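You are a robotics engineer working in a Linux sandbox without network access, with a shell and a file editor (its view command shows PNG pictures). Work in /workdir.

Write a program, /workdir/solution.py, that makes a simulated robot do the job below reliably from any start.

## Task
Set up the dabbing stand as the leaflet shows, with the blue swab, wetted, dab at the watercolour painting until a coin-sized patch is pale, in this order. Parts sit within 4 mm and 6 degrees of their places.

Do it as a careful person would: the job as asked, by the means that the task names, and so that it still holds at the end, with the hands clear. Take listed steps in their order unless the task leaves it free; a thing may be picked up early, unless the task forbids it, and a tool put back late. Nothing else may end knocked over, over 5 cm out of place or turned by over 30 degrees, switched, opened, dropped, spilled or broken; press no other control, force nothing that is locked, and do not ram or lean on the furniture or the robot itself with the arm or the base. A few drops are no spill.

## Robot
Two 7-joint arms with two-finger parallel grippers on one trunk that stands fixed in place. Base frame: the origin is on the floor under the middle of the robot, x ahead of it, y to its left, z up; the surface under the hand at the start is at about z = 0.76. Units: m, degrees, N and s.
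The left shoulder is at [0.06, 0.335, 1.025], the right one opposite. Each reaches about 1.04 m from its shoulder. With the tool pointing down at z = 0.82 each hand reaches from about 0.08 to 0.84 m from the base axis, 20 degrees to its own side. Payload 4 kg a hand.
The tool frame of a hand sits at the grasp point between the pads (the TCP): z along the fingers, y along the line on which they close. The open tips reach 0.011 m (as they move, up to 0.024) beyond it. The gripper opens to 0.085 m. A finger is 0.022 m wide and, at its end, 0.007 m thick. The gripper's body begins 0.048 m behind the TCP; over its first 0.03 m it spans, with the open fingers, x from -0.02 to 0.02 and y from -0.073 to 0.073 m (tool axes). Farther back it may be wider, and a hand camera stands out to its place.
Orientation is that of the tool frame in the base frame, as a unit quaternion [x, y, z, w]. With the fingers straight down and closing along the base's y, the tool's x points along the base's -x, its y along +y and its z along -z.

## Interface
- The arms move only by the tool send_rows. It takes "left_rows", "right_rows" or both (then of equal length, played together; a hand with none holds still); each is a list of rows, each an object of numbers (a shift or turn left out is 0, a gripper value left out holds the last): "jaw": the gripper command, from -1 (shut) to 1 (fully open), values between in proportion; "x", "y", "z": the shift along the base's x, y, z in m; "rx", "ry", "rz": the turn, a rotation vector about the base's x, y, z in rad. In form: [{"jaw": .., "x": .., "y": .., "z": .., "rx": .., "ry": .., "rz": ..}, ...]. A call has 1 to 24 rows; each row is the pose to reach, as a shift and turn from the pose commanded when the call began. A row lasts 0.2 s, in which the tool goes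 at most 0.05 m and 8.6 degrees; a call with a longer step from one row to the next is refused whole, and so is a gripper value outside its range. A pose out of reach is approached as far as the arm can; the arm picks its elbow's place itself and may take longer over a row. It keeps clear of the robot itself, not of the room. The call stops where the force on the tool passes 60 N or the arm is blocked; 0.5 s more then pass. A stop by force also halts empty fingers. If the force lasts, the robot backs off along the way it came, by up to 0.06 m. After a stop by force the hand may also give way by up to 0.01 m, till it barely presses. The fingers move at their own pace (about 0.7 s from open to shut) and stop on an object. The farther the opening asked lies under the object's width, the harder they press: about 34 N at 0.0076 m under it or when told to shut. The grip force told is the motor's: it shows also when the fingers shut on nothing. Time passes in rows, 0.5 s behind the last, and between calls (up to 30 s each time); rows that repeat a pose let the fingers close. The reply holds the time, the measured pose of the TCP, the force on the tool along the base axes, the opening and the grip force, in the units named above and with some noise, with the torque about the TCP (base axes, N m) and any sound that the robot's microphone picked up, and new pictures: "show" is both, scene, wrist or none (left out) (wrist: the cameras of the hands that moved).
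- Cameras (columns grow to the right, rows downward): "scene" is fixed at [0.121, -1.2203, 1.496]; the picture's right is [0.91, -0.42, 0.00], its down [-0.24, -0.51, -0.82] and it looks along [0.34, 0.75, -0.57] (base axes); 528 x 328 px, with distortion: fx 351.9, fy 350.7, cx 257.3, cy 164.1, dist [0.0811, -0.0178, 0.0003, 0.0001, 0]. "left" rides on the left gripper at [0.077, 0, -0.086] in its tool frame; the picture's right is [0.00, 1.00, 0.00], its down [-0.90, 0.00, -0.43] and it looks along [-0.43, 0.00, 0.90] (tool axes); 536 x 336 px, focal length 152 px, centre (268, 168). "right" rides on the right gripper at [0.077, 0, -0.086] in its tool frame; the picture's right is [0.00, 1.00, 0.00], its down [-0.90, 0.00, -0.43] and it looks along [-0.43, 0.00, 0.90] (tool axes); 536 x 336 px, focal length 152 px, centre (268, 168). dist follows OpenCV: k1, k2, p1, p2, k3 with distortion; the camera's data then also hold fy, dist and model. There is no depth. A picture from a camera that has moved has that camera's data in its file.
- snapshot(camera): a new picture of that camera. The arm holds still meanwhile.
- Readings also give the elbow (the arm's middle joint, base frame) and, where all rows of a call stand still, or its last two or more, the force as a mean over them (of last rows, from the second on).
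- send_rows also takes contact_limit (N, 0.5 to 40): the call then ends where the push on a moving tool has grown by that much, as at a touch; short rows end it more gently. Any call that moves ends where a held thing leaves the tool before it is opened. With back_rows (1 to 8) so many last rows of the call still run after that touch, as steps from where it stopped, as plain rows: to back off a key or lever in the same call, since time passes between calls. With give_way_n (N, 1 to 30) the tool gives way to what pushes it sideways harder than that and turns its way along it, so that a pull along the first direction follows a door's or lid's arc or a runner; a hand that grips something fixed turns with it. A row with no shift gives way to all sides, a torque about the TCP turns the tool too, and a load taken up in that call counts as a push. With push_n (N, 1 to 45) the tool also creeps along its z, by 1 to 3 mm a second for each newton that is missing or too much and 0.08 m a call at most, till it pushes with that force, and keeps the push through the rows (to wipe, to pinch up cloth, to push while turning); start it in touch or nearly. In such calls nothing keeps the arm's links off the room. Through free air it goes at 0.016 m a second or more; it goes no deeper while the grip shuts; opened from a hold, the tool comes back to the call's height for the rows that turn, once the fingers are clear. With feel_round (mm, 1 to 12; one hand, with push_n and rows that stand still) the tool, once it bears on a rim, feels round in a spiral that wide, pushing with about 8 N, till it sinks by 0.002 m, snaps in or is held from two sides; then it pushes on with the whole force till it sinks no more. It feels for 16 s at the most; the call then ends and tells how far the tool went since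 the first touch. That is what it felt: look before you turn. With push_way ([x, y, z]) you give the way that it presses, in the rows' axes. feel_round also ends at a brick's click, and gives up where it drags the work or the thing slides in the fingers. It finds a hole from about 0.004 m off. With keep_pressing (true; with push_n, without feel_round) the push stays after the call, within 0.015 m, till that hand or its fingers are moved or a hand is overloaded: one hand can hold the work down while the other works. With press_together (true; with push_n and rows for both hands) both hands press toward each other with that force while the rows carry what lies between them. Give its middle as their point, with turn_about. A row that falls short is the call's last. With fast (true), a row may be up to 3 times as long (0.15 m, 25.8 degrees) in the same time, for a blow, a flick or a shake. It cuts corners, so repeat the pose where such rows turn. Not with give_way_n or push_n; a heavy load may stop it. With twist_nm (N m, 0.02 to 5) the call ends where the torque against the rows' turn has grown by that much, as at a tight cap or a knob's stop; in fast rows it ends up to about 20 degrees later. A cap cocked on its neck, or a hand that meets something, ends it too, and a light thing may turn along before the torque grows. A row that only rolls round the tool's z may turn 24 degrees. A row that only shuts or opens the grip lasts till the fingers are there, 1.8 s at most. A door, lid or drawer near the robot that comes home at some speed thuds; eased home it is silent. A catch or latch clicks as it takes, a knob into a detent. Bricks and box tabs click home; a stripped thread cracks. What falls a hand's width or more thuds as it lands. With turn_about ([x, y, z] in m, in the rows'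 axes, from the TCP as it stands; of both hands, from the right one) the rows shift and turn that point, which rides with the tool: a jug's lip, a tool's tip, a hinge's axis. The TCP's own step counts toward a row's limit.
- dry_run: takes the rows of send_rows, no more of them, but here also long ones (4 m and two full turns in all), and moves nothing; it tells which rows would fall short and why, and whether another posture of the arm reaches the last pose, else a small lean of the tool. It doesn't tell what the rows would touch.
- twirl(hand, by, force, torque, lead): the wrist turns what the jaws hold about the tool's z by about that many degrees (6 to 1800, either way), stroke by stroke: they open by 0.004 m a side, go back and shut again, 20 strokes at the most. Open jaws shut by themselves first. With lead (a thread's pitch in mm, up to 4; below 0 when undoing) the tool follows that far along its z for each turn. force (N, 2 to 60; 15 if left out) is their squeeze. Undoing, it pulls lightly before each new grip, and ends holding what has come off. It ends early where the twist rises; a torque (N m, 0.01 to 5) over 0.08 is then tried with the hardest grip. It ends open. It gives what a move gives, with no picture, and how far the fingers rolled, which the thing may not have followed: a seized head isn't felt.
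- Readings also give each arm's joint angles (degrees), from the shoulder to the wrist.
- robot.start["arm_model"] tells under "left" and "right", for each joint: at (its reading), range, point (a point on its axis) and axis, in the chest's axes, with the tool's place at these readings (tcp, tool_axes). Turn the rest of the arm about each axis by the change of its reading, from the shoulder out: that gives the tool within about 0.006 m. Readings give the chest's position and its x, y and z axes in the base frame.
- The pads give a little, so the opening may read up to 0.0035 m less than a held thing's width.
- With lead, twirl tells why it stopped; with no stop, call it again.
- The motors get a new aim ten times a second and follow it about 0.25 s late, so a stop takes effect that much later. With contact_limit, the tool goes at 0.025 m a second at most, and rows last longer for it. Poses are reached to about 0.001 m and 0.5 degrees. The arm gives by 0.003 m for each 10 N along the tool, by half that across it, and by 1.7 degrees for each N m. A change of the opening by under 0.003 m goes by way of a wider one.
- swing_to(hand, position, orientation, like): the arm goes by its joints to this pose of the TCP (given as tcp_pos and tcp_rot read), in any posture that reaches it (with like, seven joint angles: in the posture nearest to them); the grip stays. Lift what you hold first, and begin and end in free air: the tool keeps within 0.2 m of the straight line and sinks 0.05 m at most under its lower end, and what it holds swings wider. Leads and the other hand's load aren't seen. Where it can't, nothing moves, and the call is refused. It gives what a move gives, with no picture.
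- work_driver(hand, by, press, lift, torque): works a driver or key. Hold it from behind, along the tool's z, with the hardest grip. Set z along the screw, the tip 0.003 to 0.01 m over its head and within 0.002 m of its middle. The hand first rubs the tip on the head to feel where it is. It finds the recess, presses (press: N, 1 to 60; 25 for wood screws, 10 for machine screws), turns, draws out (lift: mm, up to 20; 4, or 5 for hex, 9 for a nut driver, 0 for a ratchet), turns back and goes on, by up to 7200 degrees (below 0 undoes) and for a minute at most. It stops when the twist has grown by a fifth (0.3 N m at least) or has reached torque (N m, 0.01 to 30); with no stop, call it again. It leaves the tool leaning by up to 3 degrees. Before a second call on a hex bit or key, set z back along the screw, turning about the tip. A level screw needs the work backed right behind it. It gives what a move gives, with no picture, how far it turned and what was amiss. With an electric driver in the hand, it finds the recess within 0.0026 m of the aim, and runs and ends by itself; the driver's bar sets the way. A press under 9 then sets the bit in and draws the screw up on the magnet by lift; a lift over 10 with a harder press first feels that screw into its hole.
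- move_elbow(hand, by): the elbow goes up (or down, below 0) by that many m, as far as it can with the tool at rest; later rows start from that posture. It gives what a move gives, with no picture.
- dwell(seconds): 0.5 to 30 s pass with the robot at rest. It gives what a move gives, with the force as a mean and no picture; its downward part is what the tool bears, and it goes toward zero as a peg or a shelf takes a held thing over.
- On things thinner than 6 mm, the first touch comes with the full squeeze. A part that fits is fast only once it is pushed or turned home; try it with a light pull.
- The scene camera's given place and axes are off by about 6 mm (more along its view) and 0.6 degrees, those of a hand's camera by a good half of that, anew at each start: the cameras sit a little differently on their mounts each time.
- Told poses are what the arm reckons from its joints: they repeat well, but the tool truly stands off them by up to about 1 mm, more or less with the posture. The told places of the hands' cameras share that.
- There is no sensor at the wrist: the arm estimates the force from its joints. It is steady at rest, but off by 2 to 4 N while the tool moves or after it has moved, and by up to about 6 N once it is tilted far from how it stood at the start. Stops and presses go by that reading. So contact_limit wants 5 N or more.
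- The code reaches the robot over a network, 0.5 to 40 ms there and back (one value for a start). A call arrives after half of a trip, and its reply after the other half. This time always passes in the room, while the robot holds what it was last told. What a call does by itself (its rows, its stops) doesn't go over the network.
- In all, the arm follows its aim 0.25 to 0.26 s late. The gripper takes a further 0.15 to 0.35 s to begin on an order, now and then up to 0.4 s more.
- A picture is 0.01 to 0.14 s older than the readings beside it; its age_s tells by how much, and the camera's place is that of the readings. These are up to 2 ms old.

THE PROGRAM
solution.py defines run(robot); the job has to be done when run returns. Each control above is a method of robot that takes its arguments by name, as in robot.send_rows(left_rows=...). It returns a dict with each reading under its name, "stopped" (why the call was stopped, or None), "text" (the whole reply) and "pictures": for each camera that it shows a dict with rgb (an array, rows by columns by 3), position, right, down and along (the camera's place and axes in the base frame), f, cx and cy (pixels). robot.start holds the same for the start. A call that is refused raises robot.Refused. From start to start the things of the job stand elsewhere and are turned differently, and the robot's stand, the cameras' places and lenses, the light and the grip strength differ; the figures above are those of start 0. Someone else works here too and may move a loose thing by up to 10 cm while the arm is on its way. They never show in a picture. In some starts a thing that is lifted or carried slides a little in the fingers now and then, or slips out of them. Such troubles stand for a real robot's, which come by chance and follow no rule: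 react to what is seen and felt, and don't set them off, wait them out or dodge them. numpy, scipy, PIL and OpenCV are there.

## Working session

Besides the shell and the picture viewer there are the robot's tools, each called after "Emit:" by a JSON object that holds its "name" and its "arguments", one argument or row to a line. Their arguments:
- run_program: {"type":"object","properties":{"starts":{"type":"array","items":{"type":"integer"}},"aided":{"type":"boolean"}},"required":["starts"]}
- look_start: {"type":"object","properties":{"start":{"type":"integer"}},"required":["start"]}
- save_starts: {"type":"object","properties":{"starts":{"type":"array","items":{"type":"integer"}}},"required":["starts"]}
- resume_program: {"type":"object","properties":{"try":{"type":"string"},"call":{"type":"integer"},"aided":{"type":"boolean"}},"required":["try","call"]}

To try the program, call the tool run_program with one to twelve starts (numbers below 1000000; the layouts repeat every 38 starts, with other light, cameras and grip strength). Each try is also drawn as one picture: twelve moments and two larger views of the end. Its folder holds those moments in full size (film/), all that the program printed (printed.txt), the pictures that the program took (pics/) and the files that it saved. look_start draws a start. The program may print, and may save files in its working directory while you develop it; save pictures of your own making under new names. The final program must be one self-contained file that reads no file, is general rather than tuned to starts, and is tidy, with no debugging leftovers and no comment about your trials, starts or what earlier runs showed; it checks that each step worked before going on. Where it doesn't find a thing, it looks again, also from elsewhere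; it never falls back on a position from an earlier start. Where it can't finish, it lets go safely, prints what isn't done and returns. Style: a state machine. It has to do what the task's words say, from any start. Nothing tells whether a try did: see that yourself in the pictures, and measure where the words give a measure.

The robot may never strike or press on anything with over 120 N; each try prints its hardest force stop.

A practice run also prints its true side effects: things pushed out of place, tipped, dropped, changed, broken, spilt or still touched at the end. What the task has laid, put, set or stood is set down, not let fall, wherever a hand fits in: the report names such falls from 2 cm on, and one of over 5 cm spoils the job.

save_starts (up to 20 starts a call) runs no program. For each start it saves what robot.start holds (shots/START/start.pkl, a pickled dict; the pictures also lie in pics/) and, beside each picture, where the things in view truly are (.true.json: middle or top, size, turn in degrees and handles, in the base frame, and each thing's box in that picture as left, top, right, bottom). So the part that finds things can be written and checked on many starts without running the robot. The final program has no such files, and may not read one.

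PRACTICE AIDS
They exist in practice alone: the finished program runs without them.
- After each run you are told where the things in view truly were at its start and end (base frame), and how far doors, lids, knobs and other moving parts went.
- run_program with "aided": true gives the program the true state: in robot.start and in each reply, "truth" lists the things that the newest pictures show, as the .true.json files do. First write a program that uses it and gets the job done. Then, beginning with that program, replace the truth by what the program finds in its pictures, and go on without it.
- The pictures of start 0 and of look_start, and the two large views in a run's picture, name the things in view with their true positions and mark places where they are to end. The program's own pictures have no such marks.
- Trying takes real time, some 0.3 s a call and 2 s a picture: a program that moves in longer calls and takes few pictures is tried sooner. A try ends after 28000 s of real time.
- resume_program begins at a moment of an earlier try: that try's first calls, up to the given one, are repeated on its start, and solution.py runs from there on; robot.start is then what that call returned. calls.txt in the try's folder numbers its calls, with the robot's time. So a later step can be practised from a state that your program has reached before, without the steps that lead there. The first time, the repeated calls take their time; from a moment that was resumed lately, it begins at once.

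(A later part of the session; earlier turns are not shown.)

```bash
cd /workdir/dev; ls; wc -l vis.py motion.py job.py; cat mk.sh; cat job.py
```

```text
a1.py
a2.py
cmp.py
cmp2.py
cmp3.py
ds.py
e1.py
e2.py
e3.py
e4.py
e5.py
e6.py
e7.py
e8.py
e9.py
ed.py
job.py
job_019.py
job_021.py
job_023.py
keys.py
mk.sh
motion.py
r.py
rec.py
t1.py
t10.py
t11.py
t12.py
t13.py
t14.py
t15.py
t16.py
t17.py
t18.py
t19.py
t2.py
t20.py
t21.py
t22.py
t23.py
t24.py
t25.py
t26.py
t27.py
t28.py
t29.py
t3.py
t30.py
t31.py
t32.py
t33.py
t34.py
t4.py
t40.py
t41.py
t42.py
t43.py
t44.py
t45.py
t46.py
t47.py
t48.py
t5.py
t6.py
t7.py
t8.py
t9.py
tail.py
u.py
vis.py
vis_021.py
vis_023.py
x1.py
x2.py
x3.py
xdab.py
xlib.py
xlib2.py
  537 vis.py
  172 motion.py
  765 job.py
 1474 total
#!/bin/bash
# mk.sh final | dev [STOP_AT] [extra.py]
cd /workdir/dev
if [ "$1" = final ]; then cat vis.py motion.py job.py > ../solution.py
else cat vis.py motion.py job.py tail.py $3 > ../solution.py; [ -n "$2" ] && sed -i "s/^STOP_AT=None/STOP_AT='$2'/" ../solution.py; fi
python3 -c "import sys;sys.path.insert(0,'/workdir');sys.dont_write_bytecode=True;import solution" && echo built
# ---------------------------------------------------------------- the job

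CARRY_HEIGHT = TABLE + 0.075    # of the foot of what is carried: over the cups in the stand
FINGER_ROOM = 0.020             # by which the fingers open wider than a part

# Places to look from: x, y toward the arm's own side, z, yaw toward that side, tilt.
NEAR_LOOKOUTS = ((0.40, 0.22, 1.06, 0, 0), (0.46, 0.04, 1.06, 20, 0), (0.34, 0.42, 1.08, 45, 0))
FAR_LOOKOUTS = ((0.56, 0.20, 1.08, 0, 15), (0.56, 0.02, 1.06, 0, 15), (0.48, 0.42, 1.10, 30, 15))

SWAB_TILT = 35.0        # the fingers slant across the swab, so that they hold its stick alone
SWAB_ROOM = 0.02        # how wide they open round it
SWAB_HOLD = np.array([-0.0114, 0.0, 0.0527])    # from its foot to the TCP, in the axes of the hand's heading
DAB_PITCH, PATCH_RADIUS = 0.00305, 0.0135
DAB_DEPTH, DAB_LIFT = 0.0005, 0.004
PALE = 0.45             # the share of the colour that has to be gone
COIN = 0.022            # the least width of the pale patch
MAP_CELL = 0.001


def dab_rounds():
    """Seven interleaved rounds of dabs that together cover the patch evenly, as offsets from its middle."""
    rounds = [[] for _ in range(7)]
    for i in range(-6, 7):
        for j in range(-6, 7):
            offset = DAB_PITCH * (i * heading(0) + j * heading(60))
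            if np.linalg.norm(offset) < PATCH_RADIUS:
                rounds[(i + 3 * j) % 7].append(offset)
    return [short_tour(offsets, PATCH_RADIUS * heading(137 * k)) for k, offsets in enumerate(rounds)]


def swab_grasp(foot, axis, yaw):
    """The stance that takes a swab with this foot and axis, and the swab's axes with x toward the fingertips."""
    lean = math.atan2(axis @ heading(yaw), axis[2])
    axes = about_z(yaw) @ turn([0, lean, 0])
    return Stance(foot + axes @ SWAB_HOLD, yaw, SWAB_TILT - math.degrees(lean)), axes


def short_tour(points, start):
    rest, tour = list(points), [start]
    while rest:
        tour.append(rest.pop(int(np.argmin([apart(point, tour[-1]) for point in rest]))))
    return tour[1:]


@dataclass
class Load:
    """What a hand holds."""
    arm: Arm
    thing: Thing
    width: float
    taken: Stance           # where the hand closed on it
    offset: np.ndarray      # from the TCP to a part's top or the swab's foot, in the axes of the hand's heading
    tilt: float             # of the hand, at which the thing is upright
    yaw: float = 0.0        # of the hand, for setting a part in
    fit_for_dabbing: bool = False
    pattern: np.ndarray = None      # how the camera saw it at first
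    slide: float = 0.0

    @property
    def is_held(self):
        return abs(self.arm.opening - self.width) < min(0.0025, self.width / 2)

    @property
    def pose(self):
        yaw = self.arm.aim.yaw
        return np.r_[self.arm.tcp + self.reach(yaw), yaw + 90 * (self.width > self.thing.size[1])]

    def reach(self, yaw):
        return about_z(yaw) @ self.offset - self.slide * UP

    def stance_for(self, place, yaw):
        return Stance(place - self.reach(yaw), yaw, self.tilt)

    def check(self):
        if not self.is_held:
            raise Setback(f"the {self.thing.name} is no longer held")

    def watch(self, view):
        """Notes how far the thing has slid down in the fingers since they closed on it."""
        self.check()
        slides, pose = np.arange(-0.002, 0.02, 0.0005), self.pose
        if self.thing is SWAB:
            slide = swab_slide(view, pose[:3] + self.slide * UP)
            self.slide = slide if abs(slide - self.slide) > 0.003 else self.slide
            return
        likeness = [self.pattern @ rim_pattern(view, self.thing, pose + [0, 0, self.slide - each, 0])
                    for each in slides]
        if max(likeness) > 0.3:
            self.slide = slides[np.argmax(likeness)]


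class Job:
    """A state machine: each state does one step, checks it, and returns the next state."""

    def __init__(self, robot):
        self.robot = robot
        self.left, self.right = Arm(robot, "left"), Arm(robot, "right")
        self.arm = None         # the arm at work; the other one is parked
        self.ready = False
        self.where = {}         # the swab is listed only while it is lost, with the place to search round
        self.mistaken = []
        self.calibrated = set()
        self.seated = []
        self.stand_checked = False
        self.load = None
        self.overview = None    # of the table, from before a fallen swab was picked up
        self.patch = self.patch_stance = self.patch_before = None
        self.rounds = dab_rounds()
        self.touch_ups = 0
        self.paper = TABLE + PAINTING.height
        self.swab_used = self.pale = False
        self.setbacks = Counter()

    def run(self):
        state, visits = self.get_ready, Counter()
        while state:
            visits[state.__name__] += 1
            if state != self.decide and visits[state.__name__] > 30:
                state = self.give_up
            try:
                state = state()
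            except (Setback, self.robot.Refused) as trouble:
                print(f"{state.__name__}: {trouble}")
                self.setbacks[state.__name__, len(self.seated)] += 1
                state = self.decide if self.failures(state) <= 5 else self.give_up

    # ---- shared steps

    def failures(self, state):
        """How often this state has failed at the present stage of the job."""
        return self.setbacks[state.__name__, len(self.seated)]

    def use(self, arm):
        """Parks the other arm and brings this one home."""
        if self.arm not in (None, arm):
            self.arm.withdraw(self.arm.parked)
        self.arm = arm
        arm.go_home()
        return arm

    def seat(self, part, stand=None):
        stand = self.where[STAND] if stand is None else stand
        return np.r_[placed(np.r_[SEATS[part], part.height - SEAT_DEPTH], stand), stand[3]]

    def look_for(self, thing, arms, lookouts):
        """Looks from one place after the other till the thing shows."""
        for k in range(len(lookouts)):
            x, y, z, yaw, tilt = lookouts[(k + sum(other is thing for other, _ in self.mistaken)) % len(lookouts)]
            for arm in arms:
                view = self.use(arm).look(Stance(np.array([x, y * arm.side, z]), yaw * arm.side, tilt))
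                self.note(view, [thing])
                if thing in self.where:
                    return
        self.mistaken.clear()
        raise Setback(f"the {thing.name} is nowhere to be seen")

    def note(self, view, things, scores=None):
        """Keeps the best sighting of each thing within reach of the hands."""
        scores = {} if scores is None else scores
        for thing in things:
            for score, pose in search(view, thing, view.place + 0.1 * heading(0), 0.45):
                if thing is STAND:
                    result = self.fit_stand(view, pose, (0, 180))
                    score, pose = result.merit, result.pose
                elif thing is not PAINTING:
                    score *= fit_rough(view, thing, pose, reaches=(3, 1.5)).match ** 2
                far = min(apart(pose, arm.shoulder) for arm in (self.left, self.right))
                in_reach = pose[0] > 0.235 and far < (0.74 if thing in SEATS else 0.9)
                known = any(other is thing and apart(pose, place) < 0.025 for other, place in self.mistaken)
                if in_reach and not known and score > scores.get(thing, 0):
                    scores[thing], self.where[thing] = score, pose

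    def forget(self, thing):
        self.mistaken.append((thing, self.where.pop(thing)))
        raise Setback(f"the {thing.name} isn't where it seemed to be")

    def fit_stand(self, view, pose, flips=(0,)):
        fits = []
        for flip in flips:
            guess = pose + [0, 0, 0, flip]
            clear = view.without(part.bulk(self.seat(part, guess)) for part in self.seated)
            height = 0 if self.arm in self.calibrated else 0.003
            fits.append(fit([clear], STAND, guess, (0.02, height, 8), (8, 4, 2, 1.5)))
        return max(fits, key=lambda result: result.match)

    def watch_stand(self, view):
        """Measures the stand anew, also where it was moved; tells how far that is from where it was."""
        known = self.where[STAND]
        result = self.fit_stand(view, known)
        if result.match < 0.8:
            others = [self.fit_stand(view, pose, (0, 180)) for _, pose in search(view, STAND, known, 0.14)]
            result = max([result] + others, key=lambda each: each.merit)
        if not result.good:
            raise Setback("the stand isn't where it was")
        self.where[STAND] = np.r_[result.pose[:2], TABLE + STAND.height, result.pose[3]]
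        return apart(known, result.pose)

    def is_seat(self, part, pose):
        seat = self.seat(part)
        square_on = part.is_round or abs(wrapped(pose[3] - seat[3], 180)) < 5
        return square_on and np.linalg.norm(pose[:3] - seat[:3]) < 0.004

    def sits(self, view, part):
        result, rise = fit_part([view], part, self.seat(part), 0.0003)
        return result.good and not rise.any() and self.is_seat(part, result.pose)

    # ---- states: getting ready

    def decide(self):
        load = self.load
        if load:
            load.arm.follow([load.arm.aim], contact_limit=40)
            if not load.is_held:
                print(f"The {load.thing.name} has left the fingers.")
                self.where[load.thing] = np.r_[at_height(load.pose, TABLE + load.thing.height), load.pose[3]]
                self.load = None
        if not self.ready:
            return self.get_ready
        if self.load and self.load.thing in SEATS:
            return self.seat_part
        if self.load and not self.load.fit_for_dabbing:
            return self.stand_swab
        if self.load:
            return self.wet_swab if self.rounds and self.stand_checked else self.return_swab
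        if len(self.calibrated) < 2:
            return self.calibrate
        if len(self.seated) < len(SEATS):
            return self.pick_part
        if not self.stand_checked:
            return self.check_stand
        if self.patch is None:
            return self.choose_patch
        if SWAB in self.where:
            return self.recover_swab
        if self.rounds:
            return self.take_swab
        return self.finish if self.pale or self.touch_ups > 3 else self.check_patch

    def get_ready(self):
        scores = {}
        for arm in (self.left, self.right):
            arm.withdraw(arm.home)
        for arm in (self.left, self.right):
            self.use(arm)
            self.note(arm.look(arm.home.at(1.06), opening=0.085), [STAND, *SEATS], scores)
        self.ready = True
        return self.decide

    def calibrate(self):
        """Finds how a hand's camera truly sits, from views of the stand with the hand turned round."""
        arm = self.left if self.right in self.calibrated else self.right
        if STAND not in self.where:
            self.look_for(STAND, (self.right, self.left), NEAR_LOOKOUTS)
        self.use(arm)
        views = []
        for twist, height, along in ((15, 0.20, 0), (15, 0.115, 0.07), (15, 0.115, -0.07), (100, 0.14, 0),
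                                     (180, 0.115, 0)):
            place = at_height(placed(along * heading(0), self.where[STAND]), TABLE + height)
            views.append(arm.look(arm.within_reach(Stance(place, arm.yaw_at(place, twist)))))
            if len(views) == 1:
                try:
                    self.watch_stand(views[0])
                except Setback:
                    self.forget(STAND)
        result = fit(views, STAND, self.where[STAND], (0.02, 0, 8), (12, 6, 3, 1.5), arm.mount)
        if result.match < 0.8:
            raise Setback("the views of the stand don't agree")
        arm.mount = result.mount
        self.where[STAND] = np.r_[result.pose[:2], TABLE + STAND.height, result.pose[3]]
        self.calibrated.add(arm)
        return self.decide

    # ---- states: setting up the stand

    def crowding(self, stance, opening, apart_from=None):
        """By how much the hand comes too near the stand and the parts."""
        half, tip = opening / 2, tip_reach(opening)
        sections = ((0.011, half, 0), (0.011, half + 0.008, 0), (0.014, half + 0.015, 0.02), (0.02, half + 0.028, 0.04),
                    (0.04, 0.04, 0.1), (0.04, 0.04, 0.14))
        points = np.vstack([box_corners((-x, 0, x), (-y, y), (tip - z,)) for x, y, z in sections]
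                           + [box_corners((0.06, 0.095), (-0.02, 0.02), (-0.075,))])
        points = stance.place + points @ stance.axes.T
        gaps = [0.012]
        for thing, pose in self.where.items():
            if thing not in (apart_from, SWAB):
                beside = thing.beyond((points - pose[:3]) @ about_z(pose[3]))
                gaps.append(np.maximum(beside, 3 * (points[:, 2] - pose[2])).min())
        return 0.012 - min(gaps)

    def grasp_stance(self, part, pose, yaw, tilt):
        quarters = 0 if part.is_round else round((yaw - pose[3]) / 90)
        width = part.size[0 if quarters % 2 else 1]
        tips = pose[:3] - UP * (part.grip_depth - 0.011 * abs(math.sin(math.radians(tilt))))
        return Stance(tips, yaw, tilt).backed(tip_reach(width)), width

    def plan_grasp(self, arm, part, pose, rise):
        """The yaw to take the part with, the yaw to set it in with, and the hand's tilt.

        On a cocked part the fingers close along the way it rises, which squares it.
        """
        def choices(target, tilt):
            for yaw in target[3] + np.arange(-720, 721, 15 if part.is_round else 90):
                stance, width = self.grasp_stance(part, target, yaw, tilt)
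                if 5 <= arm.twist_of(stance) <= 230 and 0.246 < arm.stretch(stance) < 0.725:
                    camera = stance.place + 0.077 * stance.axes[:, 0]
                    yield stance, width, (abs(arm.twist_of(stance) - 50) / 2 + 2000 * max(0.23 - camera[0], 0)
< truncated lines 398-575 >
....06)
        holder = self.where[HOLDER] = self.sight_holder(aside)
        yaw = arm.yaw_at(holder, 10)
        near = Stance(holder[:3] + about_z(yaw) @ SWAB_HOLD + 0.03 * (UP - heading(yaw)), yaw, SWAB_TILT)
        behind = arm.look(near.at(arm.aim.place[2]), near, opening=0.04)
        result = fit([aside, behind], HOLDER, holder, (0.01, 0, 8), (4, 2, 1.5))
        if not result.good:
            raise Setback("the two views of the holder don't agree")
        self.where[HOLDER] = result.pose
        return standing_swab([aside, behind], result.pose[:3] - HOLE_DEPTH * UP)

    def take_swab(self):
        arm, swab = self.left, self.swab_in_holder()
        if swab is None:
            self.where[SWAB] = self.where[HOLDER]
            raise Setback("the swab isn't in its holder")
        self.close_on_swab(*swab, arm.aim.yaw)
        arm.go(arm.aim.shifted(0.03 * UP), step=0.008)
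        return self.decide

    def close_on_swab(self, foot, axis, yaw):
        """Brings the fingers round the stick, as far as there is room for them, and takes it."""
        arm = self.arm
        take, axes = swab_grasp(foot, axis, yaw)
        if arm.go(take.shifted(0.03 * UP), step=0.012, opening=SWAB_ROOM, contact_limit=8):
            arm.go(take.shifted(arm.lag), step=0.004, contact_limit=6)
            arm.grip(0.0)
        offset = (foot - arm.tcp) @ axes * [1, 0, 1]
        full_grip = offset[0] + SWAB_HOLD[0] < 0.003
        load = Load(arm, SWAB, STICK, arm.aim, offset, SWAB_TILT, fit_for_dabbing=full_grip and arm is self.left)
        if not load.is_held:
            arm.grip(SWAB_ROOM)
            arm.go(arm.aim.shifted(0.06 * UP))
            raise Setback("the fingers didn't close on the swab's stick")
        self.load = load

    def find_swab(self):
        """Looks round where the swab was lost; returns its middle and axis, and the views of it."""
        lost = self.where[SWAB]
        arm = self.use(min((self.left, self.right), key=lambda each: apart(lost, each.shoulder)))

        def look_at(place, twist, back=0.0):
            yaw = arm.yaw_at(place, twist)
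            place = np.clip(at_height(place, TABLE + 0.12), (0.36, -0.3, 0), (0.8, 0.6, 1))
            return arm.look(arm.within_reach(Stance(place, yaw, 25)).shifted(-back * heading(yaw)), opening=0.085)

        sightings, failures = [], self.failures(self.recover_swab)
        for reach, bearing in [(0, 0)] + [(0.1 + 0.1 * (failures % 3), 60 * k + 25 * failures) for k in range(6)]:
            place = lost[:3] + reach * heading(bearing)
            view = look_at(place, 30).without(each[1] + box_corners(*[(-0.015, 0.015)] * 3) for each in sightings)
            score, middle, _ = sight_swab(view, place, 0.2)
            if score > 0.12:
                rough = view.behind(middle, TABLE + 0.02)
                views = [look_at(rough, 5), look_at(rough, 45, 0.06), look_at(rough, 85)]
                sightings.append((*locate_swab(views, rough), views))
                if sightings[-1][0] > 0.4:
                    break
        if not any(each[0] > 0.22 for each in sightings):
            raise Setback("the swab is nowhere to be seen")
        _, middle, axis, views = max(sightings, key=lambda each: each[0])
        return middle, settled(axis), views

    def plan_swab_grasp(self, middle, axis):
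        """Brings out an arm that can take the swab; returns its way there and the swab's axis as it will hold it."""
        failures = self.failures(self.recover_swab)
        for arm in (self.right, self.left) if failures % 3 == 2 else (self.left, self.right):
            options = []
            for top, twist in itertools.product((axis, -axis), range(0, 261, 5)):
                yaw = arm.yaw_at(middle, twist)
                skew = top @ heading(yaw + 90)
                upper = unit(top - skew * heading(yaw + 90))
                take, _ = swab_grasp(middle - SWAB.height / 2 * upper, upper, yaw)
                folded = take.axes[:, 2] @ unit(take.wrist - arm.shoulder) < -0.55
                if abs(skew) < 0.4 and -62 < take.tilt < 40 and 0.26 < arm.stretch(take) < 0.72 and not folded:
                    options.append((abs(skew) + abs(arm.stretch(take) - 0.55) + abs(twist - 100) / 1000
                                    + 50 * self.crowding(take.shifted(0.009 * UP), SWAB_ROOM), take, upper))
            if options:
                self.overview = self.use(arm).view()
            for _, take, upper in sorted(options, key=lambda option: option[0])[:20]:
                path = [arm.within_reach(Stance(at_height(take.place, FREE_HEIGHT), take.yaw, tilt))
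                        for tilt in (0, take.tilt)] + [take.shifted(0.075 * UP)]
                if arm.can_pass([*path, take, replace(take, tilt=take.tilt - 5)]):
                    return path, upper
        raise Setback("the swab lies where no hand can take it")

    def recover_swab(self):
        """Picks up a swab that has fallen, with the fingers at the same slant to it as ever."""
        if HOLDER in self.where and apart(self.where[SWAB], self.where[HOLDER]) < 0.04 and self.swab_in_holder():
            del self.where[SWAB]
            return self.decide
        middle, axis, views = self.find_swab()
        path, upper = self.plan_swab_grasp(middle, axis)
        arm = self.arm
        _, middle, _ = refine_swab([*views, arm.look(*path, opening=0.06)], middle, axis)
        self.close_on_swab(middle - SWAB.height / 2 * upper, upper, arm.aim.yaw)
        del self.where[SWAB]
        arm.go(arm.aim.at(path[-1].place[2]), step=0.015)
        arm.go(*path[1::-1])
        if self.load.fit_for_dabbing:
            arm.go_home()
        return self.decide

    def stand_swab(self):
        """Stands the swab on bare table, for the left hand to take it with a full grip."""
        arm, load = self.arm, self.load
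        if self.overview is None or self.failures(self.stand_swab):
            self.overview = self.use(arm).view()
        places = np.array([0.5, 0.25, TABLE]) + square(0.25, 0.004)
        own, left = (np.linalg.norm((places - each.shoulder)[..., :2], axis=-1) for each in (arm, self.left))
        cost = clutter(self.overview, places, 18) + ramp(own, 0.8, 0.88) + ramp(abs(left - 0.52), 0.08, 0.3)
        spot = places[np.unravel_index(cost.argmin(), cost.shape)]
        self.carry_swab(spot, TABLE)
        down = load.stance_for(spot + 0.002 * UP, arm.aim.yaw)
        arm.go(down.shifted(0.015 * UP))
        arm.go(down.shifted(arm.lag), step=0.003, contact_limit=6)
        arm.grip(SWAB_ROOM)
        self.load, self.where[SWAB] = None, spot
        arm.go(arm.aim.backed(0.06), step=0.02)
        return self.decide

    def carry_swab(self, goal, lowest):
        """Brings the swab's foot over the goal, with a yaw at which the arm can also lower it there."""
        arm, load = self.arm, self.load
        height = CARRY_HEIGHT + 0.01
        risen = arm.aim.at(max(arm.aim.place[2], load.stance_for(height * UP, 0).place[2]))

        def awkwardness(stance):
            low = stance.shifted((lowest - height) * UP)
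            return (abs(arm.twist_of(stance) - 15) + 3000 * max(0.33 - arm.stretch(low), 0)
                    + 3000 * max(0.2 - low.wrist[0], 0) + 3000 * max(arm.stretch(stance) - 0.71, 0))

        stances = [load.stance_for(at_height(goal, height), arm.yaw_at(goal, twist)) for twist in range(-10, 140, 10)]
        for stance in sorted(stances, key=awkwardness):
            if arm.can_pass([risen, stance, stance.shifted((lowest - height) * UP)]):
                return load.watch(arm.look(risen, stance))
        arm.go_home()
        raise Setback("the swab can't be brought there")

    def wet_swab(self):
        """Rinses a used swab in the yellow cup, and wets it in the blue one."""
        arm = self.arm
        for cup, plunges in ((YELLOW_CUP, 2), (BLUE_CUP, 1))[not self.swab_used:]:
            seat = self.seat(cup)
            floor = seat[2] - cup.height
            self.carry_swab(seat, floor + 0.02)
            result = fit([arm.view()], cup, seat, (0.01, 0, 0), (4, 2, 1.5))
            if result.match < 0.45 or apart(result.pose, seat) > 0.006:
                self.stand_checked = False
                raise Setback(f"the {cup.name} isn't where it was")
            over = arm.aim
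            deep = self.load.stance_for(at_height(seat, floor + 0.02), over.yaw)
            stir, drained = 0.011 * deep.axes[:, 1], deep.shifted(0.023 * UP)
            plunge = [deep, deep, deep.shifted(stir), deep.shifted(-stir), deep, drained, drained]
            arm.follow([drained] + plunge * plunges + [drained, over])
        return self.dab

    def feel_paper(self, spot):
        """Lowers the swab in small steps till the hand sinks no more; returns the stance where it just touches."""
        arm, load = self.arm, self.load
        start = load.stance_for(at_height(spot, self.paper + 0.002), arm.aim.yaw)
        arm.go(start.shifted(0.012 * UP))
        if not arm.go(start, step=0.002, contact_limit=7):
            self.paper = load.pose[2]
            arm.go(arm.aim.shifted(0.02 * UP))
            raise Setback("the swab met the paper early")
        heights = [arm.tcp[2]]
        while len(heights) < 4 or heights[-4] - heights[-1] > 0.00045:
            if len(heights) > 30:
                raise Setback("the swab doesn't meet the paper")
            arm.follow([arm.aim.shifted(-0.00025 * UP), arm.aim.shifted(-0.0005 * UP)])
            heights.append(arm.tcp[2])
        self.paper = load.pose[2]
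        return start.at(heights[-1])

    def dab(self):
        """One round of light, straight dabs; the swab moves sideways only while it is lifted."""
        arm, offsets = self.arm, self.rounds[0]
        self.carry_swab(self.patch + offsets[0], self.paper - 0.004)
        self.swab_used = True
        middle = self.feel_paper(self.patch + offsets[0]).shifted(-offsets[0])
        arm.follow([middle.shifted(offsets.pop(0) + DAB_LIFT * UP)] * 2)
        profile = (DAB_LIFT, DAB_LIFT, 0.0008, -DAB_DEPTH, -DAB_DEPTH, 0.001, DAB_LIFT, DAB_LIFT)
        while offsets:
            batch, offsets[:] = offsets[:3], offsets[3:]
            if not arm.follow([middle.shifted(offset + z * UP) for offset in batch for z in profile], contact_limit=9):
                break
        early = bool(arm.reply["stopped"])
        if not offsets:
            self.rounds.pop(0)
        arm.go(arm.aim.shifted(0.02 * UP))
        if early or not self.load.is_held:
            raise Setback("a dab did not go as it should")
        return self.decide

    def check_patch(self):
        """Compares the patch with how it looked before, and plans more dabs where colour is left."""
        arm = self.use(self.right)
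        places = square(0.08, MAP_CELL)
        radius = np.linalg.norm(places, axis=-1)
        view = arm.look(self.patch_stance.at(TABLE + 0.13), self.patch_stance)
        left = pigment(view, self.patch + places) / np.maximum(self.patch_before, 0.05)
        gone = 1 - left / np.median(left[(radius > 0.02) & (radius < 0.026)])
        pale = (gone > PALE) & (radius < 0.02)
        width = 2 * MAP_CELL * math.sqrt(pale.sum() / math.pi)
        middle = places[pale].mean(0) if width > COIN / 2 else np.zeros(3)
        core = np.linalg.norm(places - middle, axis=-1) < COIN / 2 - 0.001
        self.pale = width >= COIN and pale[core].mean() > 0.95
        print(f"The pale patch is {1000 * width:.0f} mm wide; {gone[core].mean():.0%} of its colour is gone.")
        self.touch_ups += 1
        if not self.pale and self.touch_ups <= 3:
            for offsets in dab_rounds():
                self.rounds.append([offset for offset in offsets if np.linalg.norm(offset) < COIN / 2 and
                                    gone[np.linalg.norm(places - middle - offset, axis=-1) < 0.002].mean() < PALE])
            coloured = [offset for offsets in self.rounds for offset in offsets]
            self.rounds = [short_tour(coloured[k:k + 8], middle) for k in range(0, len(coloured), 8)]
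        return self.decide

    def return_swab(self):
        """Stands the swab in its holder; if it bears on the holder's top, feels round for the hole."""
        arm, load = self.arm, self.load
        if HOLDER not in self.where:
            self.look_for(HOLDER, (arm,), FAR_LOOKOUTS)
        known = self.where[HOLDER]
        self.carry_swab(known, TABLE)
        seen = self.sight_holder(arm.view())
        if apart(seen, known) > 0.004:
            self.where[HOLDER] = seen
            raise Setback("the holder has been moved")
        floor = known[:3] - HOLE_DEPTH * UP
        goal = load.stance_for(floor, arm.aim.yaw)
        arm.go(goal.shifted((HOLE_DEPTH + 0.012) * UP))
        arm.go(goal.shifted((HOLE_DEPTH + 0.004) * UP), step=0.003, contact_limit=7)
        arm.go(goal.shifted(arm.lag + 0.0005 * UP), step=0.002, contact_limit=6)
        on_top = goal.place[2] + HOLE_DEPTH - 0.007
        if arm.tcp[2] > on_top:
            arm.follow([arm.aim] * 3, push_n=6, feel_round=4, push_way=[0, 0, -1])
        load.check()
        if arm.tcp[2] > on_top:
            arm.go(arm.aim.shifted(0.03 * UP))
            self.where[HOLDER] = self.sight_holder(arm.look(arm.aim.shifted(0.03 * UP)))
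            raise Setback("the swab doesn't go into its holder")
        arm.grip(0.04)
        self.load, self.stand_checked = None, False
        if standing_swab([arm.look(arm.aim.backed(0.06), step=0.02)], floor) is None:
            self.where[SWAB] = known
        return self.decide

    # ---- states: ending

    def give_up(self):
        """Sets down what is held, where it was taken."""
        if self.load:
            arm, load = self.load.arm, self.load
            try:
                if arm is not self.arm:
                    self.use(arm)
                arm.withdraw(arm.within_reach(load.taken.at(TABLE + 0.16)))
                arm.go(load.taken.shifted(0.05 * UP))
                arm.go(load.taken.shifted(-0.005 * UP), step=0.003, contact_limit=7)
                arm.grip(max(load.width + 0.012, 0.03))
                self.load = None
            except (Setback, self.robot.Refused) as trouble:
                print(f"Not done: setting down what is held ({trouble}).")
        return self.finish

    def finish(self):
        try:
            if self.arm:
                self.arm.withdraw(self.arm.parked)
        except self.robot.Refused as trouble:
            print(f"Not done: parking the hand ({trouble}).")
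        undone = [f"the {part.name} isn't in the stand" for part in SEATS if part not in self.seated]
        if not self.pale:
            undone.append("no pale patch of a coin's size has been seen")
        if SWAB in self.where:
            undone.append("the swab isn't back in its holder")
        print("Not done: " + "; ".join(undone) + "." if undone else "The job is done.")
        return None


def run(robot):
    Job(robot).run()
```

```bash
cd /workdir/dev; sed -n 308,492p job.py
```

```text
        options = []
        for tilt in (0.0, -12.0):
            puts = list(choices(self.seat(part), tilt))
            for take, width, cost in choices(pose, tilt):
                cost += 10 * abs(tilt) + 600 * width + 300 * abs(rise @ heading(take.yaw))
                fitting = [(cost + more + abs(put.yaw - take.yaw) / 4, take, put)
                           for put, same, more in puts if same == width]
                options += sorted(fitting, key=lambda option: option[0])[:2]
        for _, take, put in sorted(options, key=lambda option: option[0])[:30]:
            carry = take.place[2] + CARRY_HEIGHT - (pose[2] - part.height)
            if arm.can_pass([take.shifted(0.06 * UP), take, take.at(carry), put.at(carry), put, put.at(carry)]):
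                return take.yaw, put.yaw, take.tilt
        raise Setback(f"the {arm.hand} arm finds no way to take the {part.name} to its recess")

    def pick_part(self):
        part = next(each for each in SEATS if each not in self.seated)
        if part not in self.where:
            self.look_for(part, (self.right, self.left), NEAR_LOOKOUTS)
        pose, seat = self.where[part], self.seat(part)
        arms = sorted((self.right, self.left), key=lambda each: max(apart(pose, each.shoulder),
                                                                    apart(seat, each.shoulder)))
        other_arm = self.failures(self.pick_part) >= 4 and apart(pose, arms[1].shoulder) < 0.72
        arm, rise = self.use(arms[other_arm]), np.zeros(3)
        for _ in range(4):
            yaw = arm.yaw_at(pose, 35)
            above = arm.look(arm.within_reach(Stance(at_height(pose, TABLE + 0.17) + 0.04 * heading(yaw), yaw)))
            pose = self.sight_part(above, part, pose)
            take_yaw, put_yaw, tilt = self.plan_grasp(arm, part, pose, rise)
            take, width = self.grasp_stance(part, pose, take_yaw, tilt)
            close = arm.look(take.at(pose[2] + 0.05), opening=width + FINGER_ROOM)
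            seemed_level = not rise.any()
            result, rise = fit_part([above, close], part, pose, 0.006)
            level = not rise.any()
            if not result.good or (seemed_level and not level):
                continue
            pose = self.where[part] = result.pose
            if level and self.is_seat(part, pose):
                return self.note_seated(part)
            take_yaw += 0 if part.is_round else wrapped(pose[3] - take_yaw, 90)
            take, width = self.grasp_stance(part, pose, take_yaw, tilt)
            if self.close_on(part, pose, level, take, width):
                self.load.yaw = put_yaw
                return self.seat_part
        return self.forget(part)

    def sight_part(self, view, part, rough):
        """The part's pose from above; notes where its neighbours stand too."""
        for other in SEATS:
            if other is not part and other not in self.seated:
                fits = [fit_rough(view, other, pose) for _, pose in search(view, other, rough, 0.13)[:2]]
                self.where.update((other, result.pose) for result in fits[::-1] if result.good)
        for pose in [pose for _, pose in search(view, part, rough, 0.13)] + [rough]:
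            result = fit_rough(view, part, pose)
            if result.good:
                self.where[part] = result.pose
                return result.pose
        return self.forget(part)

    def close_on(self, part, pose, level, take, width):
        """Comes down round the part and takes it, if it still stands there; else rises again."""
        arm = self.arm
        arm.go(take.at(pose[2] + tip_reach(width) + 0.006))
        if arm.go(take.shifted(arm.lag), step=0.005, contact_limit=10, look=True):
            result = fit([arm.view()], part, pose, (0.01, 0.0003, 8), (5, 3, 1.5))
            if not level or (result.match > 0.5 and apart(result.pose, pose) < 0.003):
                arm.grip(0.0, look=True)
                offset = (pose[:3] - arm.tcp) @ about_z(take.yaw) * [1, 0, 1]
                load = Load(arm, part, width, arm.aim, offset, take.tilt)
                if load.is_held:
                    self.load, load.pattern = load, rim_pattern(arm.view(), part, load.pose)
                    return True
                arm.grip(width + FINGER_ROOM)
        arm.go(take.at(pose[2] + 0.06))
        return False

    def seat_part(self):
        arm, load = self.arm, self.load
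        part, top = load.thing, CARRY_HEIGHT + load.thing.height
        arm.go(arm.aim.at(load.stance_for(top * UP, 0).place[2]), step=0.02)
        for _ in range(3):
            seat = self.seat(part)
            load.yaw += 0 if part.is_round else wrapped(seat[3] - load.yaw, 90)
            view = arm.look(load.stance_for(at_height(seat, top), load.yaw), step=0.035)
            load.watch(view)
            if self.watch_stand(view.without([part.bulk(load.pose)])) < 0.01:
                break
        seat = self.seat(part)
        load.yaw += 0 if part.is_round else wrapped(seat[3] - load.yaw, 90)
        self.lower_into(seat)
        arm.grip(load.width + 0.012)
        self.load, self.where[part] = None, seat
        view = arm.look(arm.aim.at(seat[2] + 0.055), step=0.025)
        if not self.sits(view, part):
            self.watch_stand(view.without([part.bulk(seat)]))
            if not self.sits(view, part):
                raise Setback(f"the {part.name} doesn't sit in its recess")
        return self.note_seated(part)

    def note_seated(self, part):
        self.seated.append(part)
        self.where[part] = self.seat(part)
        print(f"The {part.name} sits in its recess.")
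        return self.decide

    def lower_into(self, seat):
        """Lowers the part till it bears; if it bears too high, feels round for the recess."""
        arm, load = self.arm, self.load
        goal = load.stance_for(seat[:3], load.yaw)
        arm.go(goal.shifted(0.05 * UP))
        if arm.go(goal.shifted((SEAT_DEPTH + 0.008) * UP), step=0.005, contact_limit=8, look=True):
            load.watch(arm.view())
            arm.go(goal.shifted(arm.lag - 0.004 * UP), step=0.003, contact_limit=7)
        load.check()
        too_high, on_rim = seat[2] + 0.0035, seat[2] + SEAT_DEPTH - 0.004
        if load.pose[2] > too_high:
            load.watch(arm.look(contact_limit=40))
        if load.pose[2] > too_high:
            arm.follow([arm.aim] * 3, push_n=10, feel_round=4)
            load.check()
        if load.pose[2] > on_rim:
            raise Setback(f"the {load.thing.name} doesn't go into its recess")

    def check_stand(self):
        """Looks whether every part still sits, and takes up again any that doesn't."""
        stand = self.where[STAND]
        arm = self.use(self.arm)
        for twist in (20, 110):
            yaw = arm.yaw_at(stand, twist)
            view = arm.look(arm.within_reach(Stance(at_height(stand, TABLE + 0.19) + 0.04 * heading(yaw), yaw)))
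            self.watch_stand(view)
            astray = [part for part in self.seated if not self.sits(view, part)]
            if not astray:
                self.stand_checked = True
                return self.decide
        self.seated = [part for part in self.seated if part not in astray]
        raise Setback("out of place: " + ", ".join(part.name for part in astray))

    # ---- states: dabbing

    def choose_patch(self):
        """Picks the stretch of the painting that is most evenly coloured and has nothing lying on it."""
        self.where.pop(PAINTING, None)
        self.look_for(PAINTING, (self.right,), FAR_LOOKOUTS)
        arm, painting = self.right, self.where[PAINTING]
        view = arm.look(arm.within_reach(Stance(at_height(painting, TABLE + 0.13), arm.yaw_at(painting, 20))))
        found = search(view, PAINTING, painting, 0.04)
        if not found:
            self.forget(PAINTING)
        painting = found[0][1]
        places = painting[:3] + square(0.11, MAP_CELL)
        disc = np.uint8(np.linalg.norm(square(PATCH_RADIUS + 0.007, MAP_CELL), axis=-1) < PATCH_RADIUS + 0.007)
        strength = pigment(view, places)
        merit = cv2.erode(strength, disc) + 0.3 * cv2.filter2D(strength, -1, disc / disc.sum())
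        merit -= 8 * np.maximum(np.linalg.norm((places - self.left.shoulder)[..., :2], axis=-1) - 0.86, 0)
        merit[PAINTING.beyond((places - painting[:3]) @ about_z(painting[3])) > -0.025] = -np.inf
        patch = places[np.unravel_index(merit.argmax(), merit.shape)]
        self.patch_stance = arm.within_reach(Stance(at_height(patch, TABLE + 0.055), arm.yaw_at(patch, 20)))
        self.patch_before = pigment(arm.look(self.patch_stance), patch + square(0.08, MAP_CELL))
        self.patch = patch
        return self.decide

    def sight_holder(self, view):
        """The holder's pose, also where it was moved."""
        known = self.where[HOLDER]
        guesses = [known] + [pose for _, pose in search(view, HOLDER, known, 0.12)]
        result = max((fit_rough(view, HOLDER, pose, 0) for pose in guesses), key=lambda each: each.merit)
        return result.pose if result.merit > 0.72 else self.forget(HOLDER)

    def swab_in_holder(self):
        """Looks at the holder from the side and from behind; returns the swab's foot and axis, or None."""
        if HOLDER not in self.where:
            self.look_for(HOLDER, (self.left,), FAR_LOOKOUTS)
        arm, holder = self.use(self.left), self.where[HOLDER]
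        yaw = arm.yaw_at(holder, 80)
        stance = Stance(at_height(holder, TABLE + 0.14) - 0.04 * heading(yaw), yaw, 8)
        aside = arm.look(arm.within_reach(stance), opening=0.06)
        holder = self.where[HOLDER] = self.sight_holder(aside)
        yaw = arm.yaw_at(holder, 10)
        near = Stance(holder[:3] + about_z(yaw) @ SWAB_HOLD + 0.03 * (UP - heading(yaw)), yaw, SWAB_TILT)
        behind = arm.look(near.at(arm.aim.place[2]), near, opening=0.04)
        result = fit([aside, behind], HOLDER, holder, (0.01, 0, 8), (4, 2, 1.5))
        if not result.good:
            raise Setback("the two views of the holder don't agree")
        self.where[HOLDER] = result.pose
```

```bash
cd /workdir/dev; cat motion.py; cat r.py; cat tail.py
```

```text
# ---------------------------------------------------------------- moving

WRIST = 0.31            # from the TCP back to the wrist
FREE_HEIGHT = 0.95      # from here up, the hand passes over everything in the work area
HOME_POSTURE = [-35, 32, -85, 90, 32, 90, 130]      # elbow out, every joint far from its ends


def pointing(yaw, tilt=0.0):
    """Tool axes with the fingers down, turned by yaw, and their tips swung forward by tilt."""
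    return about_z(yaw) @ turn([0, -math.radians(tilt), 0]) @ np.diag([-1.0, 1.0, -1.0])


@dataclass(frozen=True)
class Stance:
    """A pose of the tool. The yaw is not wrapped, so that it tells which way round the wrist goes."""
    place: np.ndarray
    yaw: float
    tilt: float = 0.0

    @property
    def axes(self):
        return pointing(self.yaw, self.tilt)

    @property
    def wrist(self):
        return self.place - WRIST * self.axes[:, 2]

    def shifted(self, by):
        return Stance(self.place + by, self.yaw, self.tilt)

    def at(self, z):
        return Stance(at_height(self.place, z), self.yaw, self.tilt)

    def backed(self, by):
        return self.shifted(-by * self.axes[:, 2])


def way(start, goals, step=0.048, turn_step=7.0):
    """Stances a row apart on straight lines through the goals, with soft starts and stops."""
    stances = []
    for goal in goals:
        origin = np.r_[start.place, start.yaw, start.tilt]
        change = np.r_[goal.place, goal.yaw, goal.tilt] - origin
        length = max(np.linalg.norm(change[:3]) / step, np.linalg.norm(change[3:]) / turn_step)
        speeds = np.ones(1) if length < 0.25 else np.r_[0.25, 0.7, np.ones(math.ceil(max(length - 1.9, 0))), 0.7, 0.25]
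        for values in origin + np.cumsum(speeds / speeds.sum())[:, None] * change:
            stances.append(Stance(values[:3], values[3], values[4]))
        start = goal
    return stances


class Arm:
    def __init__(self, robot, hand):
        self.robot, self.hand = robot, hand
        self.side = 1 if hand == "left" else -1
        self.shoulder = np.array([0.06, 0.335 * self.side, 1.025])
        self.home = Stance(np.array([0.40, 0.22 * self.side, 1.10]), 0.0)
        self.parked = Stance(np.array([0.33, 0.58 * self.side, 1.02]), 70.0 * self.side)
        self.mount, self.balance = np.zeros(6), white_balance(robot.start["pictures"][hand])
        self.read(robot.start)
        self.adopt(0.0)

    def read(self, reply):
        self.reply = reply
        self.tcp = np.array(reply[self.hand + "_tcp_pos"], float)
        self.tool = Rotation.from_quat(reply[self.hand + "_tcp_rot"]).as_matrix()
        self.opening = reply[self.hand + "_grip_width"]

    def adopt(self, rough_yaw):
        """Takes the measured pose for the commanded one."""
        yaw = rough_yaw + wrapped(math.degrees(math.atan2(-self.tool[0, 1], self.tool[1, 1])) - rough_yaw, 360)
        tilt = math.degrees(math.atan2(self.tool[:, 2] @ heading(yaw), -self.tool[2, 2]))
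        self.aim, self.aim_axes = Stance(self.tcp.copy(), yaw, tilt), self.tool.copy()

    @property
    def lag(self):
        """By how much the tool stays behind its aim."""
        return self.aim.place - self.tcp

    def view(self):
        """The picture that came with the last move, else a new one."""
        if self.hand not in self.reply["pictures"]:
            self.reply = {**self.reply, "pictures": self.robot.snapshot(camera=self.hand)["pictures"]}
        return View(self.reply, self.hand, self.mount, self.balance)

    def yaw_at(self, place, twist):
        """The yaw that points away from the shoulder, turned by twist the way the wrist has room."""
        return math.degrees(math.atan2(place[1] - self.shoulder[1], place[0] - self.shoulder[0])) + self.side * twist

    def twist_of(self, stance):
        return self.side * (stance.yaw - self.yaw_at(stance.place, 0))

    def stretch(self, stance):
        return float(np.linalg.norm(stance.wrist - self.shoulder))

    def within_reach(self, stance):
        """The stance, drawn in toward the shoulder if it lies too far out."""
        out = stance.wrist - self.shoulder
        share = math.sqrt(max(0.71 ** 2 - out[2] ** 2, 0.0)) / math.hypot(*out[:2])
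        return stance.shifted(at_height(out, 0) * min(share - 1, 0))

    def rows(self, stances, opening=None):
        rows, rotation = [], np.zeros(3)
        for stance in stances:
            short = Rotation.from_matrix(stance.axes @ self.aim_axes.T).as_rotvec()
            rotation = short - 2 * math.pi * unit(short) if short @ rotation < -3 else short
            values = map(float, np.r_[stance.place - self.aim.place, rotation])
            rows.append(dict(zip(("x", "y", "z", "rx", "ry", "rz"), values)))
            if opening is not None:
                rows[-1]["jaw"] = float(np.clip(opening / 0.0425 - 1, -1, 1))
        return {self.hand + "_rows": rows}

    def can_pass(self, goals):
        stances, start = [], self.aim
        for goal in goals:
            stances += [Stance((start.place + goal.place) / 2, (start.yaw + goal.yaw) / 2,
                               (start.tilt + goal.tilt) / 2), goal]
            start = goal
        try:
            return "every row is in reach" in self.robot.dry_run(**self.rows(stances))["text"]
        except self.robot.Refused:
            return False

    def follow(self, stances, opening=None, look=False, **feel):
        """Plays the stances. A call that feels its way tells whether it got through; any other has to."""
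        for first in range(0, len(stances), 24):
            batch, goal = stances[first:first + 24], stances[first:first + 24][-1]
            show = "wrist" if look and first + 24 >= len(stances) else "none"
            self.read(self.robot.send_rows(**self.rows(batch, opening), show=show, **feel))
            askew = Rotation.from_matrix(self.tool @ goal.axes.T).magnitude() > math.radians(3)
            if self.reply["stopped"] or askew or np.linalg.norm(self.tcp - goal.place) > 0.004 or "push_n" in feel:
                self.adopt((self.aim.yaw + goal.yaw) / 2)
                if feel:
                    return False
                raise Setback(self.reply["stopped"] or f"the {self.hand} hand fell short")
            self.aim, self.aim_axes = goal, goal.axes
        return True

    def go(self, *goals, step=0.048, **options):
        return self.follow(way(self.aim, goals, step), **options)

    def look(self, *goals, step=0.048, **options):
        stances = way(self.aim, goals, step)
        self.follow(stances + [stances[-1] if stances else self.aim], look=True, **options)
        return self.view()

    def grip(self, opening, look=False):
        self.follow([self.aim] * 3, opening, look, contact_limit=40)

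    def risen(self):
        return self.within_reach(self.aim.at(max(self.aim.place[2], FREE_HEIGHT)))

    def withdraw(self, goal):
        """Up and to the goal, as far as the present posture allows."""
        for stance in (self.aim.at(max(self.aim.place[2], TABLE + 0.13)), self.risen(), goal):
            try:
                if np.linalg.norm(stance.place - self.aim.place) > 0.002 or stance is goal:
                    self.go(stance)
            except Setback as trouble:
                print(f"On the way out: {trouble}")

    def go_home(self):
        """Ends in the home posture, whichever way the joints were wound."""
        self.withdraw(self.home)
        self.read(self.robot.swing_to(hand=self.hand, position=self.home.place.tolist(), like=HOME_POSTURE,
                                      orientation=Rotation.from_matrix(self.home.axes).as_quat().tolist()))
        if np.linalg.norm(self.tcp - self.home.place) > 0.004:
            self.adopt(0.0)
            raise Setback(f"the {self.hand} hand did not get home")
        self.aim, self.aim_axes = self.home, self.home.axes


import sys, pickle, glob, numpy as np
from u import *
from scipy.spatial.transform import Rotation
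np.set_printoptions(precision=4,suppress=True,linewidth=200)
def rec(run): return pickle.load(open(glob.glob(f'/workdir/runs/{run}/rec.pkl')[0],'rb'))
SH={'block':'pink blotting block','pot':'black swab pot','yellow':'yellow rinse cup','blue':'blue water cup','stand':'stone dabbing stand','swab':'blue swab','holder':'stone swab holder'}
NM={'pink block':'block','black pot':'pot','yellow cup':'yellow','blue cup':'blue','stand':'stand','swab holder':'holder'}
def tr(o,n):
    for t in o.get('truth') or []:
        if t['name']==SH.get(n,n): return t
def dump(run,a=0,b=10**9,hand=None):
    R=rec(run); pics={c:o for t,o,c in R['log']}; prev=None
    for i,(n,tag,k,o,txt) in enumerate(R['calls']):
        h=hand
        if h is None:
            h='right'
            if prev is not None and 'left_tcp_pos' in o:
                dl=np.linalg.norm(np.subtract(o['left_tcp_pos'],prev['left_tcp_pos']))+abs(o['left_grip_width']-prev['left_grip_width']); dr=np.linalg.norm(np.subtract(o['right_tcp_pos'],prev['right_tcp_pos']))+abs(o['right_grip_width']-prev['right_grip_width'])
                h=('left' if dl>dr else 'right') if max(dl,dr)>0.0004 else last
            last=h
        if 'left_tcp_pos' in o: prev=o
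        if not a<=i<=b: continue
        if n=='dry_run': print(i,'dry',tag,txt[:110].replace('\n',' ')); continue
        if h+'_tcp_rot' not in o: print(i,n); continue
        M=Rotation.from_quat(o[h+'_tcp_rot']).as_matrix()
        print(i,f"{o['clock']:.0f}s",'/'.join(x for x in tag.split('/') if x[0]!='_')[-36:],h[0],np.array(o[h+'_tcp_pos']),f"y{np.degrees(np.arctan2(-M[0,1],M[1,1])):.0f} t{np.degrees(np.arccos(min(1,-M[2,2]))):.1f} w{o[h+'_grip_width']:.4f}",'F',np.array(o[h+'_contact_force']).round(0),{a:b for a,b in k.items() if a not in('show','position','orientation','like','hand')} or '',(o['stopped'] or '')[15:150],'')
        for c,fn,name,nv,pose,m,v in R['fits']:
            if c==i:
                t=tr(pics[c],NM[name]) if c in pics else None
                e=''
                if t and 'foot_top_z' in t: e=f"err {(pose[:3]-np.r_[t['centre'][:2],t['foot_top_z'][1]])*1000} {(pose[3]-t.get('yaw',0)+90)%180-90:.1f}"
                print('      fit',fn,name,nv,pose[:3],f'{pose[3]:.1f} m{m:.2f} v{v:.2f}',e)
def find(run,word):
    return [i for i,c in enumerate(rec(run)['calls']) if word in c[1] or word in (c[3].get('stopped') or '')]
def track(run,n,a=0,b=10**9):
    for t,o,c in rec(run)['log']:
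        T=tr(o,n)
        if a<=c<=b and T and 'left_tcp_pos' in o:
            h=list(o['pictures'])[-1]; print(c,t[-30:],n,T['centre'],'tilt',T.get('tilt'),'yaw',T.get('yaw'),T.get('foot_top_z'),'rel',(np.array(T['centre'])-o[h+'_tcp_pos']).round(4),f"w{o[h+'_grip_width']:.4f}")
def show(run,cs,box=(0,336,0,536),s=1,n=3,name='a'):
    ims=[]
    for t,o,c in rec(run)['log']:
        if c in cs:
            h=list(o['pictures'])[-1]; ims.append(lab(cv2.resize(np.asarray(o['pictures'][h]['rgb'])[box[0]:box[1],box[2]:box[3]],None,fx=s,fy=s,interpolation=cv2.INTER_CUBIC),c))
    save(name,grid(ims,n))
def _main():
    with np.printoptions(precision=4): dump(sys.argv[1],*map(int,sys.argv[2:4]))
def states(run):
    prev=None
    for i,c in enumerate(rec(run)['calls']):
        t=[x for x in c[1].split('/') if x[0]!='_']; s=t[0] if t else ''
        if s!=prev and s not in('use','decide'): print(i,s,end=' | '); prev=s
    print()
if __name__=='__main__': _main()


# ======== dev only
import pickle, sys, inspect
STOP_AT=None
class Rec:
    def __init__(s,r):
        s.r=r; s.start=r.start; s.Refused=r.Refused; s.log=[]; s.tag='start'; s.calls=[]; s.note('start',{},r.start)
    def note(s,n,k,o):
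        f=[x.function for x in inspect.stack(0)[2:12] if x.function not in('run','<lambda>','follow','<module>','_run')]
        tag='/'.join(f[::-1][-4:])
        s.calls.append((n,tag,{a:b for a,b in k.items() if not a.endswith('rows')},{a:b for a,b in o.items() if a not in('pictures','truth','text')},o['text'][:260] if o.get('stopped') or n=='dry_run' or 'push_n' in k else ''))
        if o.get('pictures'): s.log.append((tag,{a:b for a,b in o.items() if a!='text'},len(s.calls)-1))
        return o
    def __getattr__(s,n):
        f=getattr(s.r,n)
        return lambda **k: s.note(n,k,f(**k))
FITS=[]
_fit=fit
def fit(views,thing,*a,**k):
    r=_fit(views,thing,*a,**k); FITS.append((len(REC.calls)-1,sys._getframe(1).f_code.co_name,thing.name,len(views),r.pose.copy(),r.match,r.visible)); return r
def run(robot):
    global REC
    REC=r=Rec(robot); j=Job(r)
    if STOP_AT=='short':
        j.rounds=j.rounds[:2]; j.rounds[0]=j.rounds[0][:4]; j.rounds[1]=j.rounds[1][:4]; j.pale=True
    elif STOP_AT: setattr(j,STOP_AT,j.finish)
    try: j.run()
    finally: pickle.dump({'log':r.log,'calls':r.calls,'fits':FITS,'mount':{a.hand:a.mount for a in(j.left,j.right)},'patch':j.patch},open('rec.pkl','wb'))
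```

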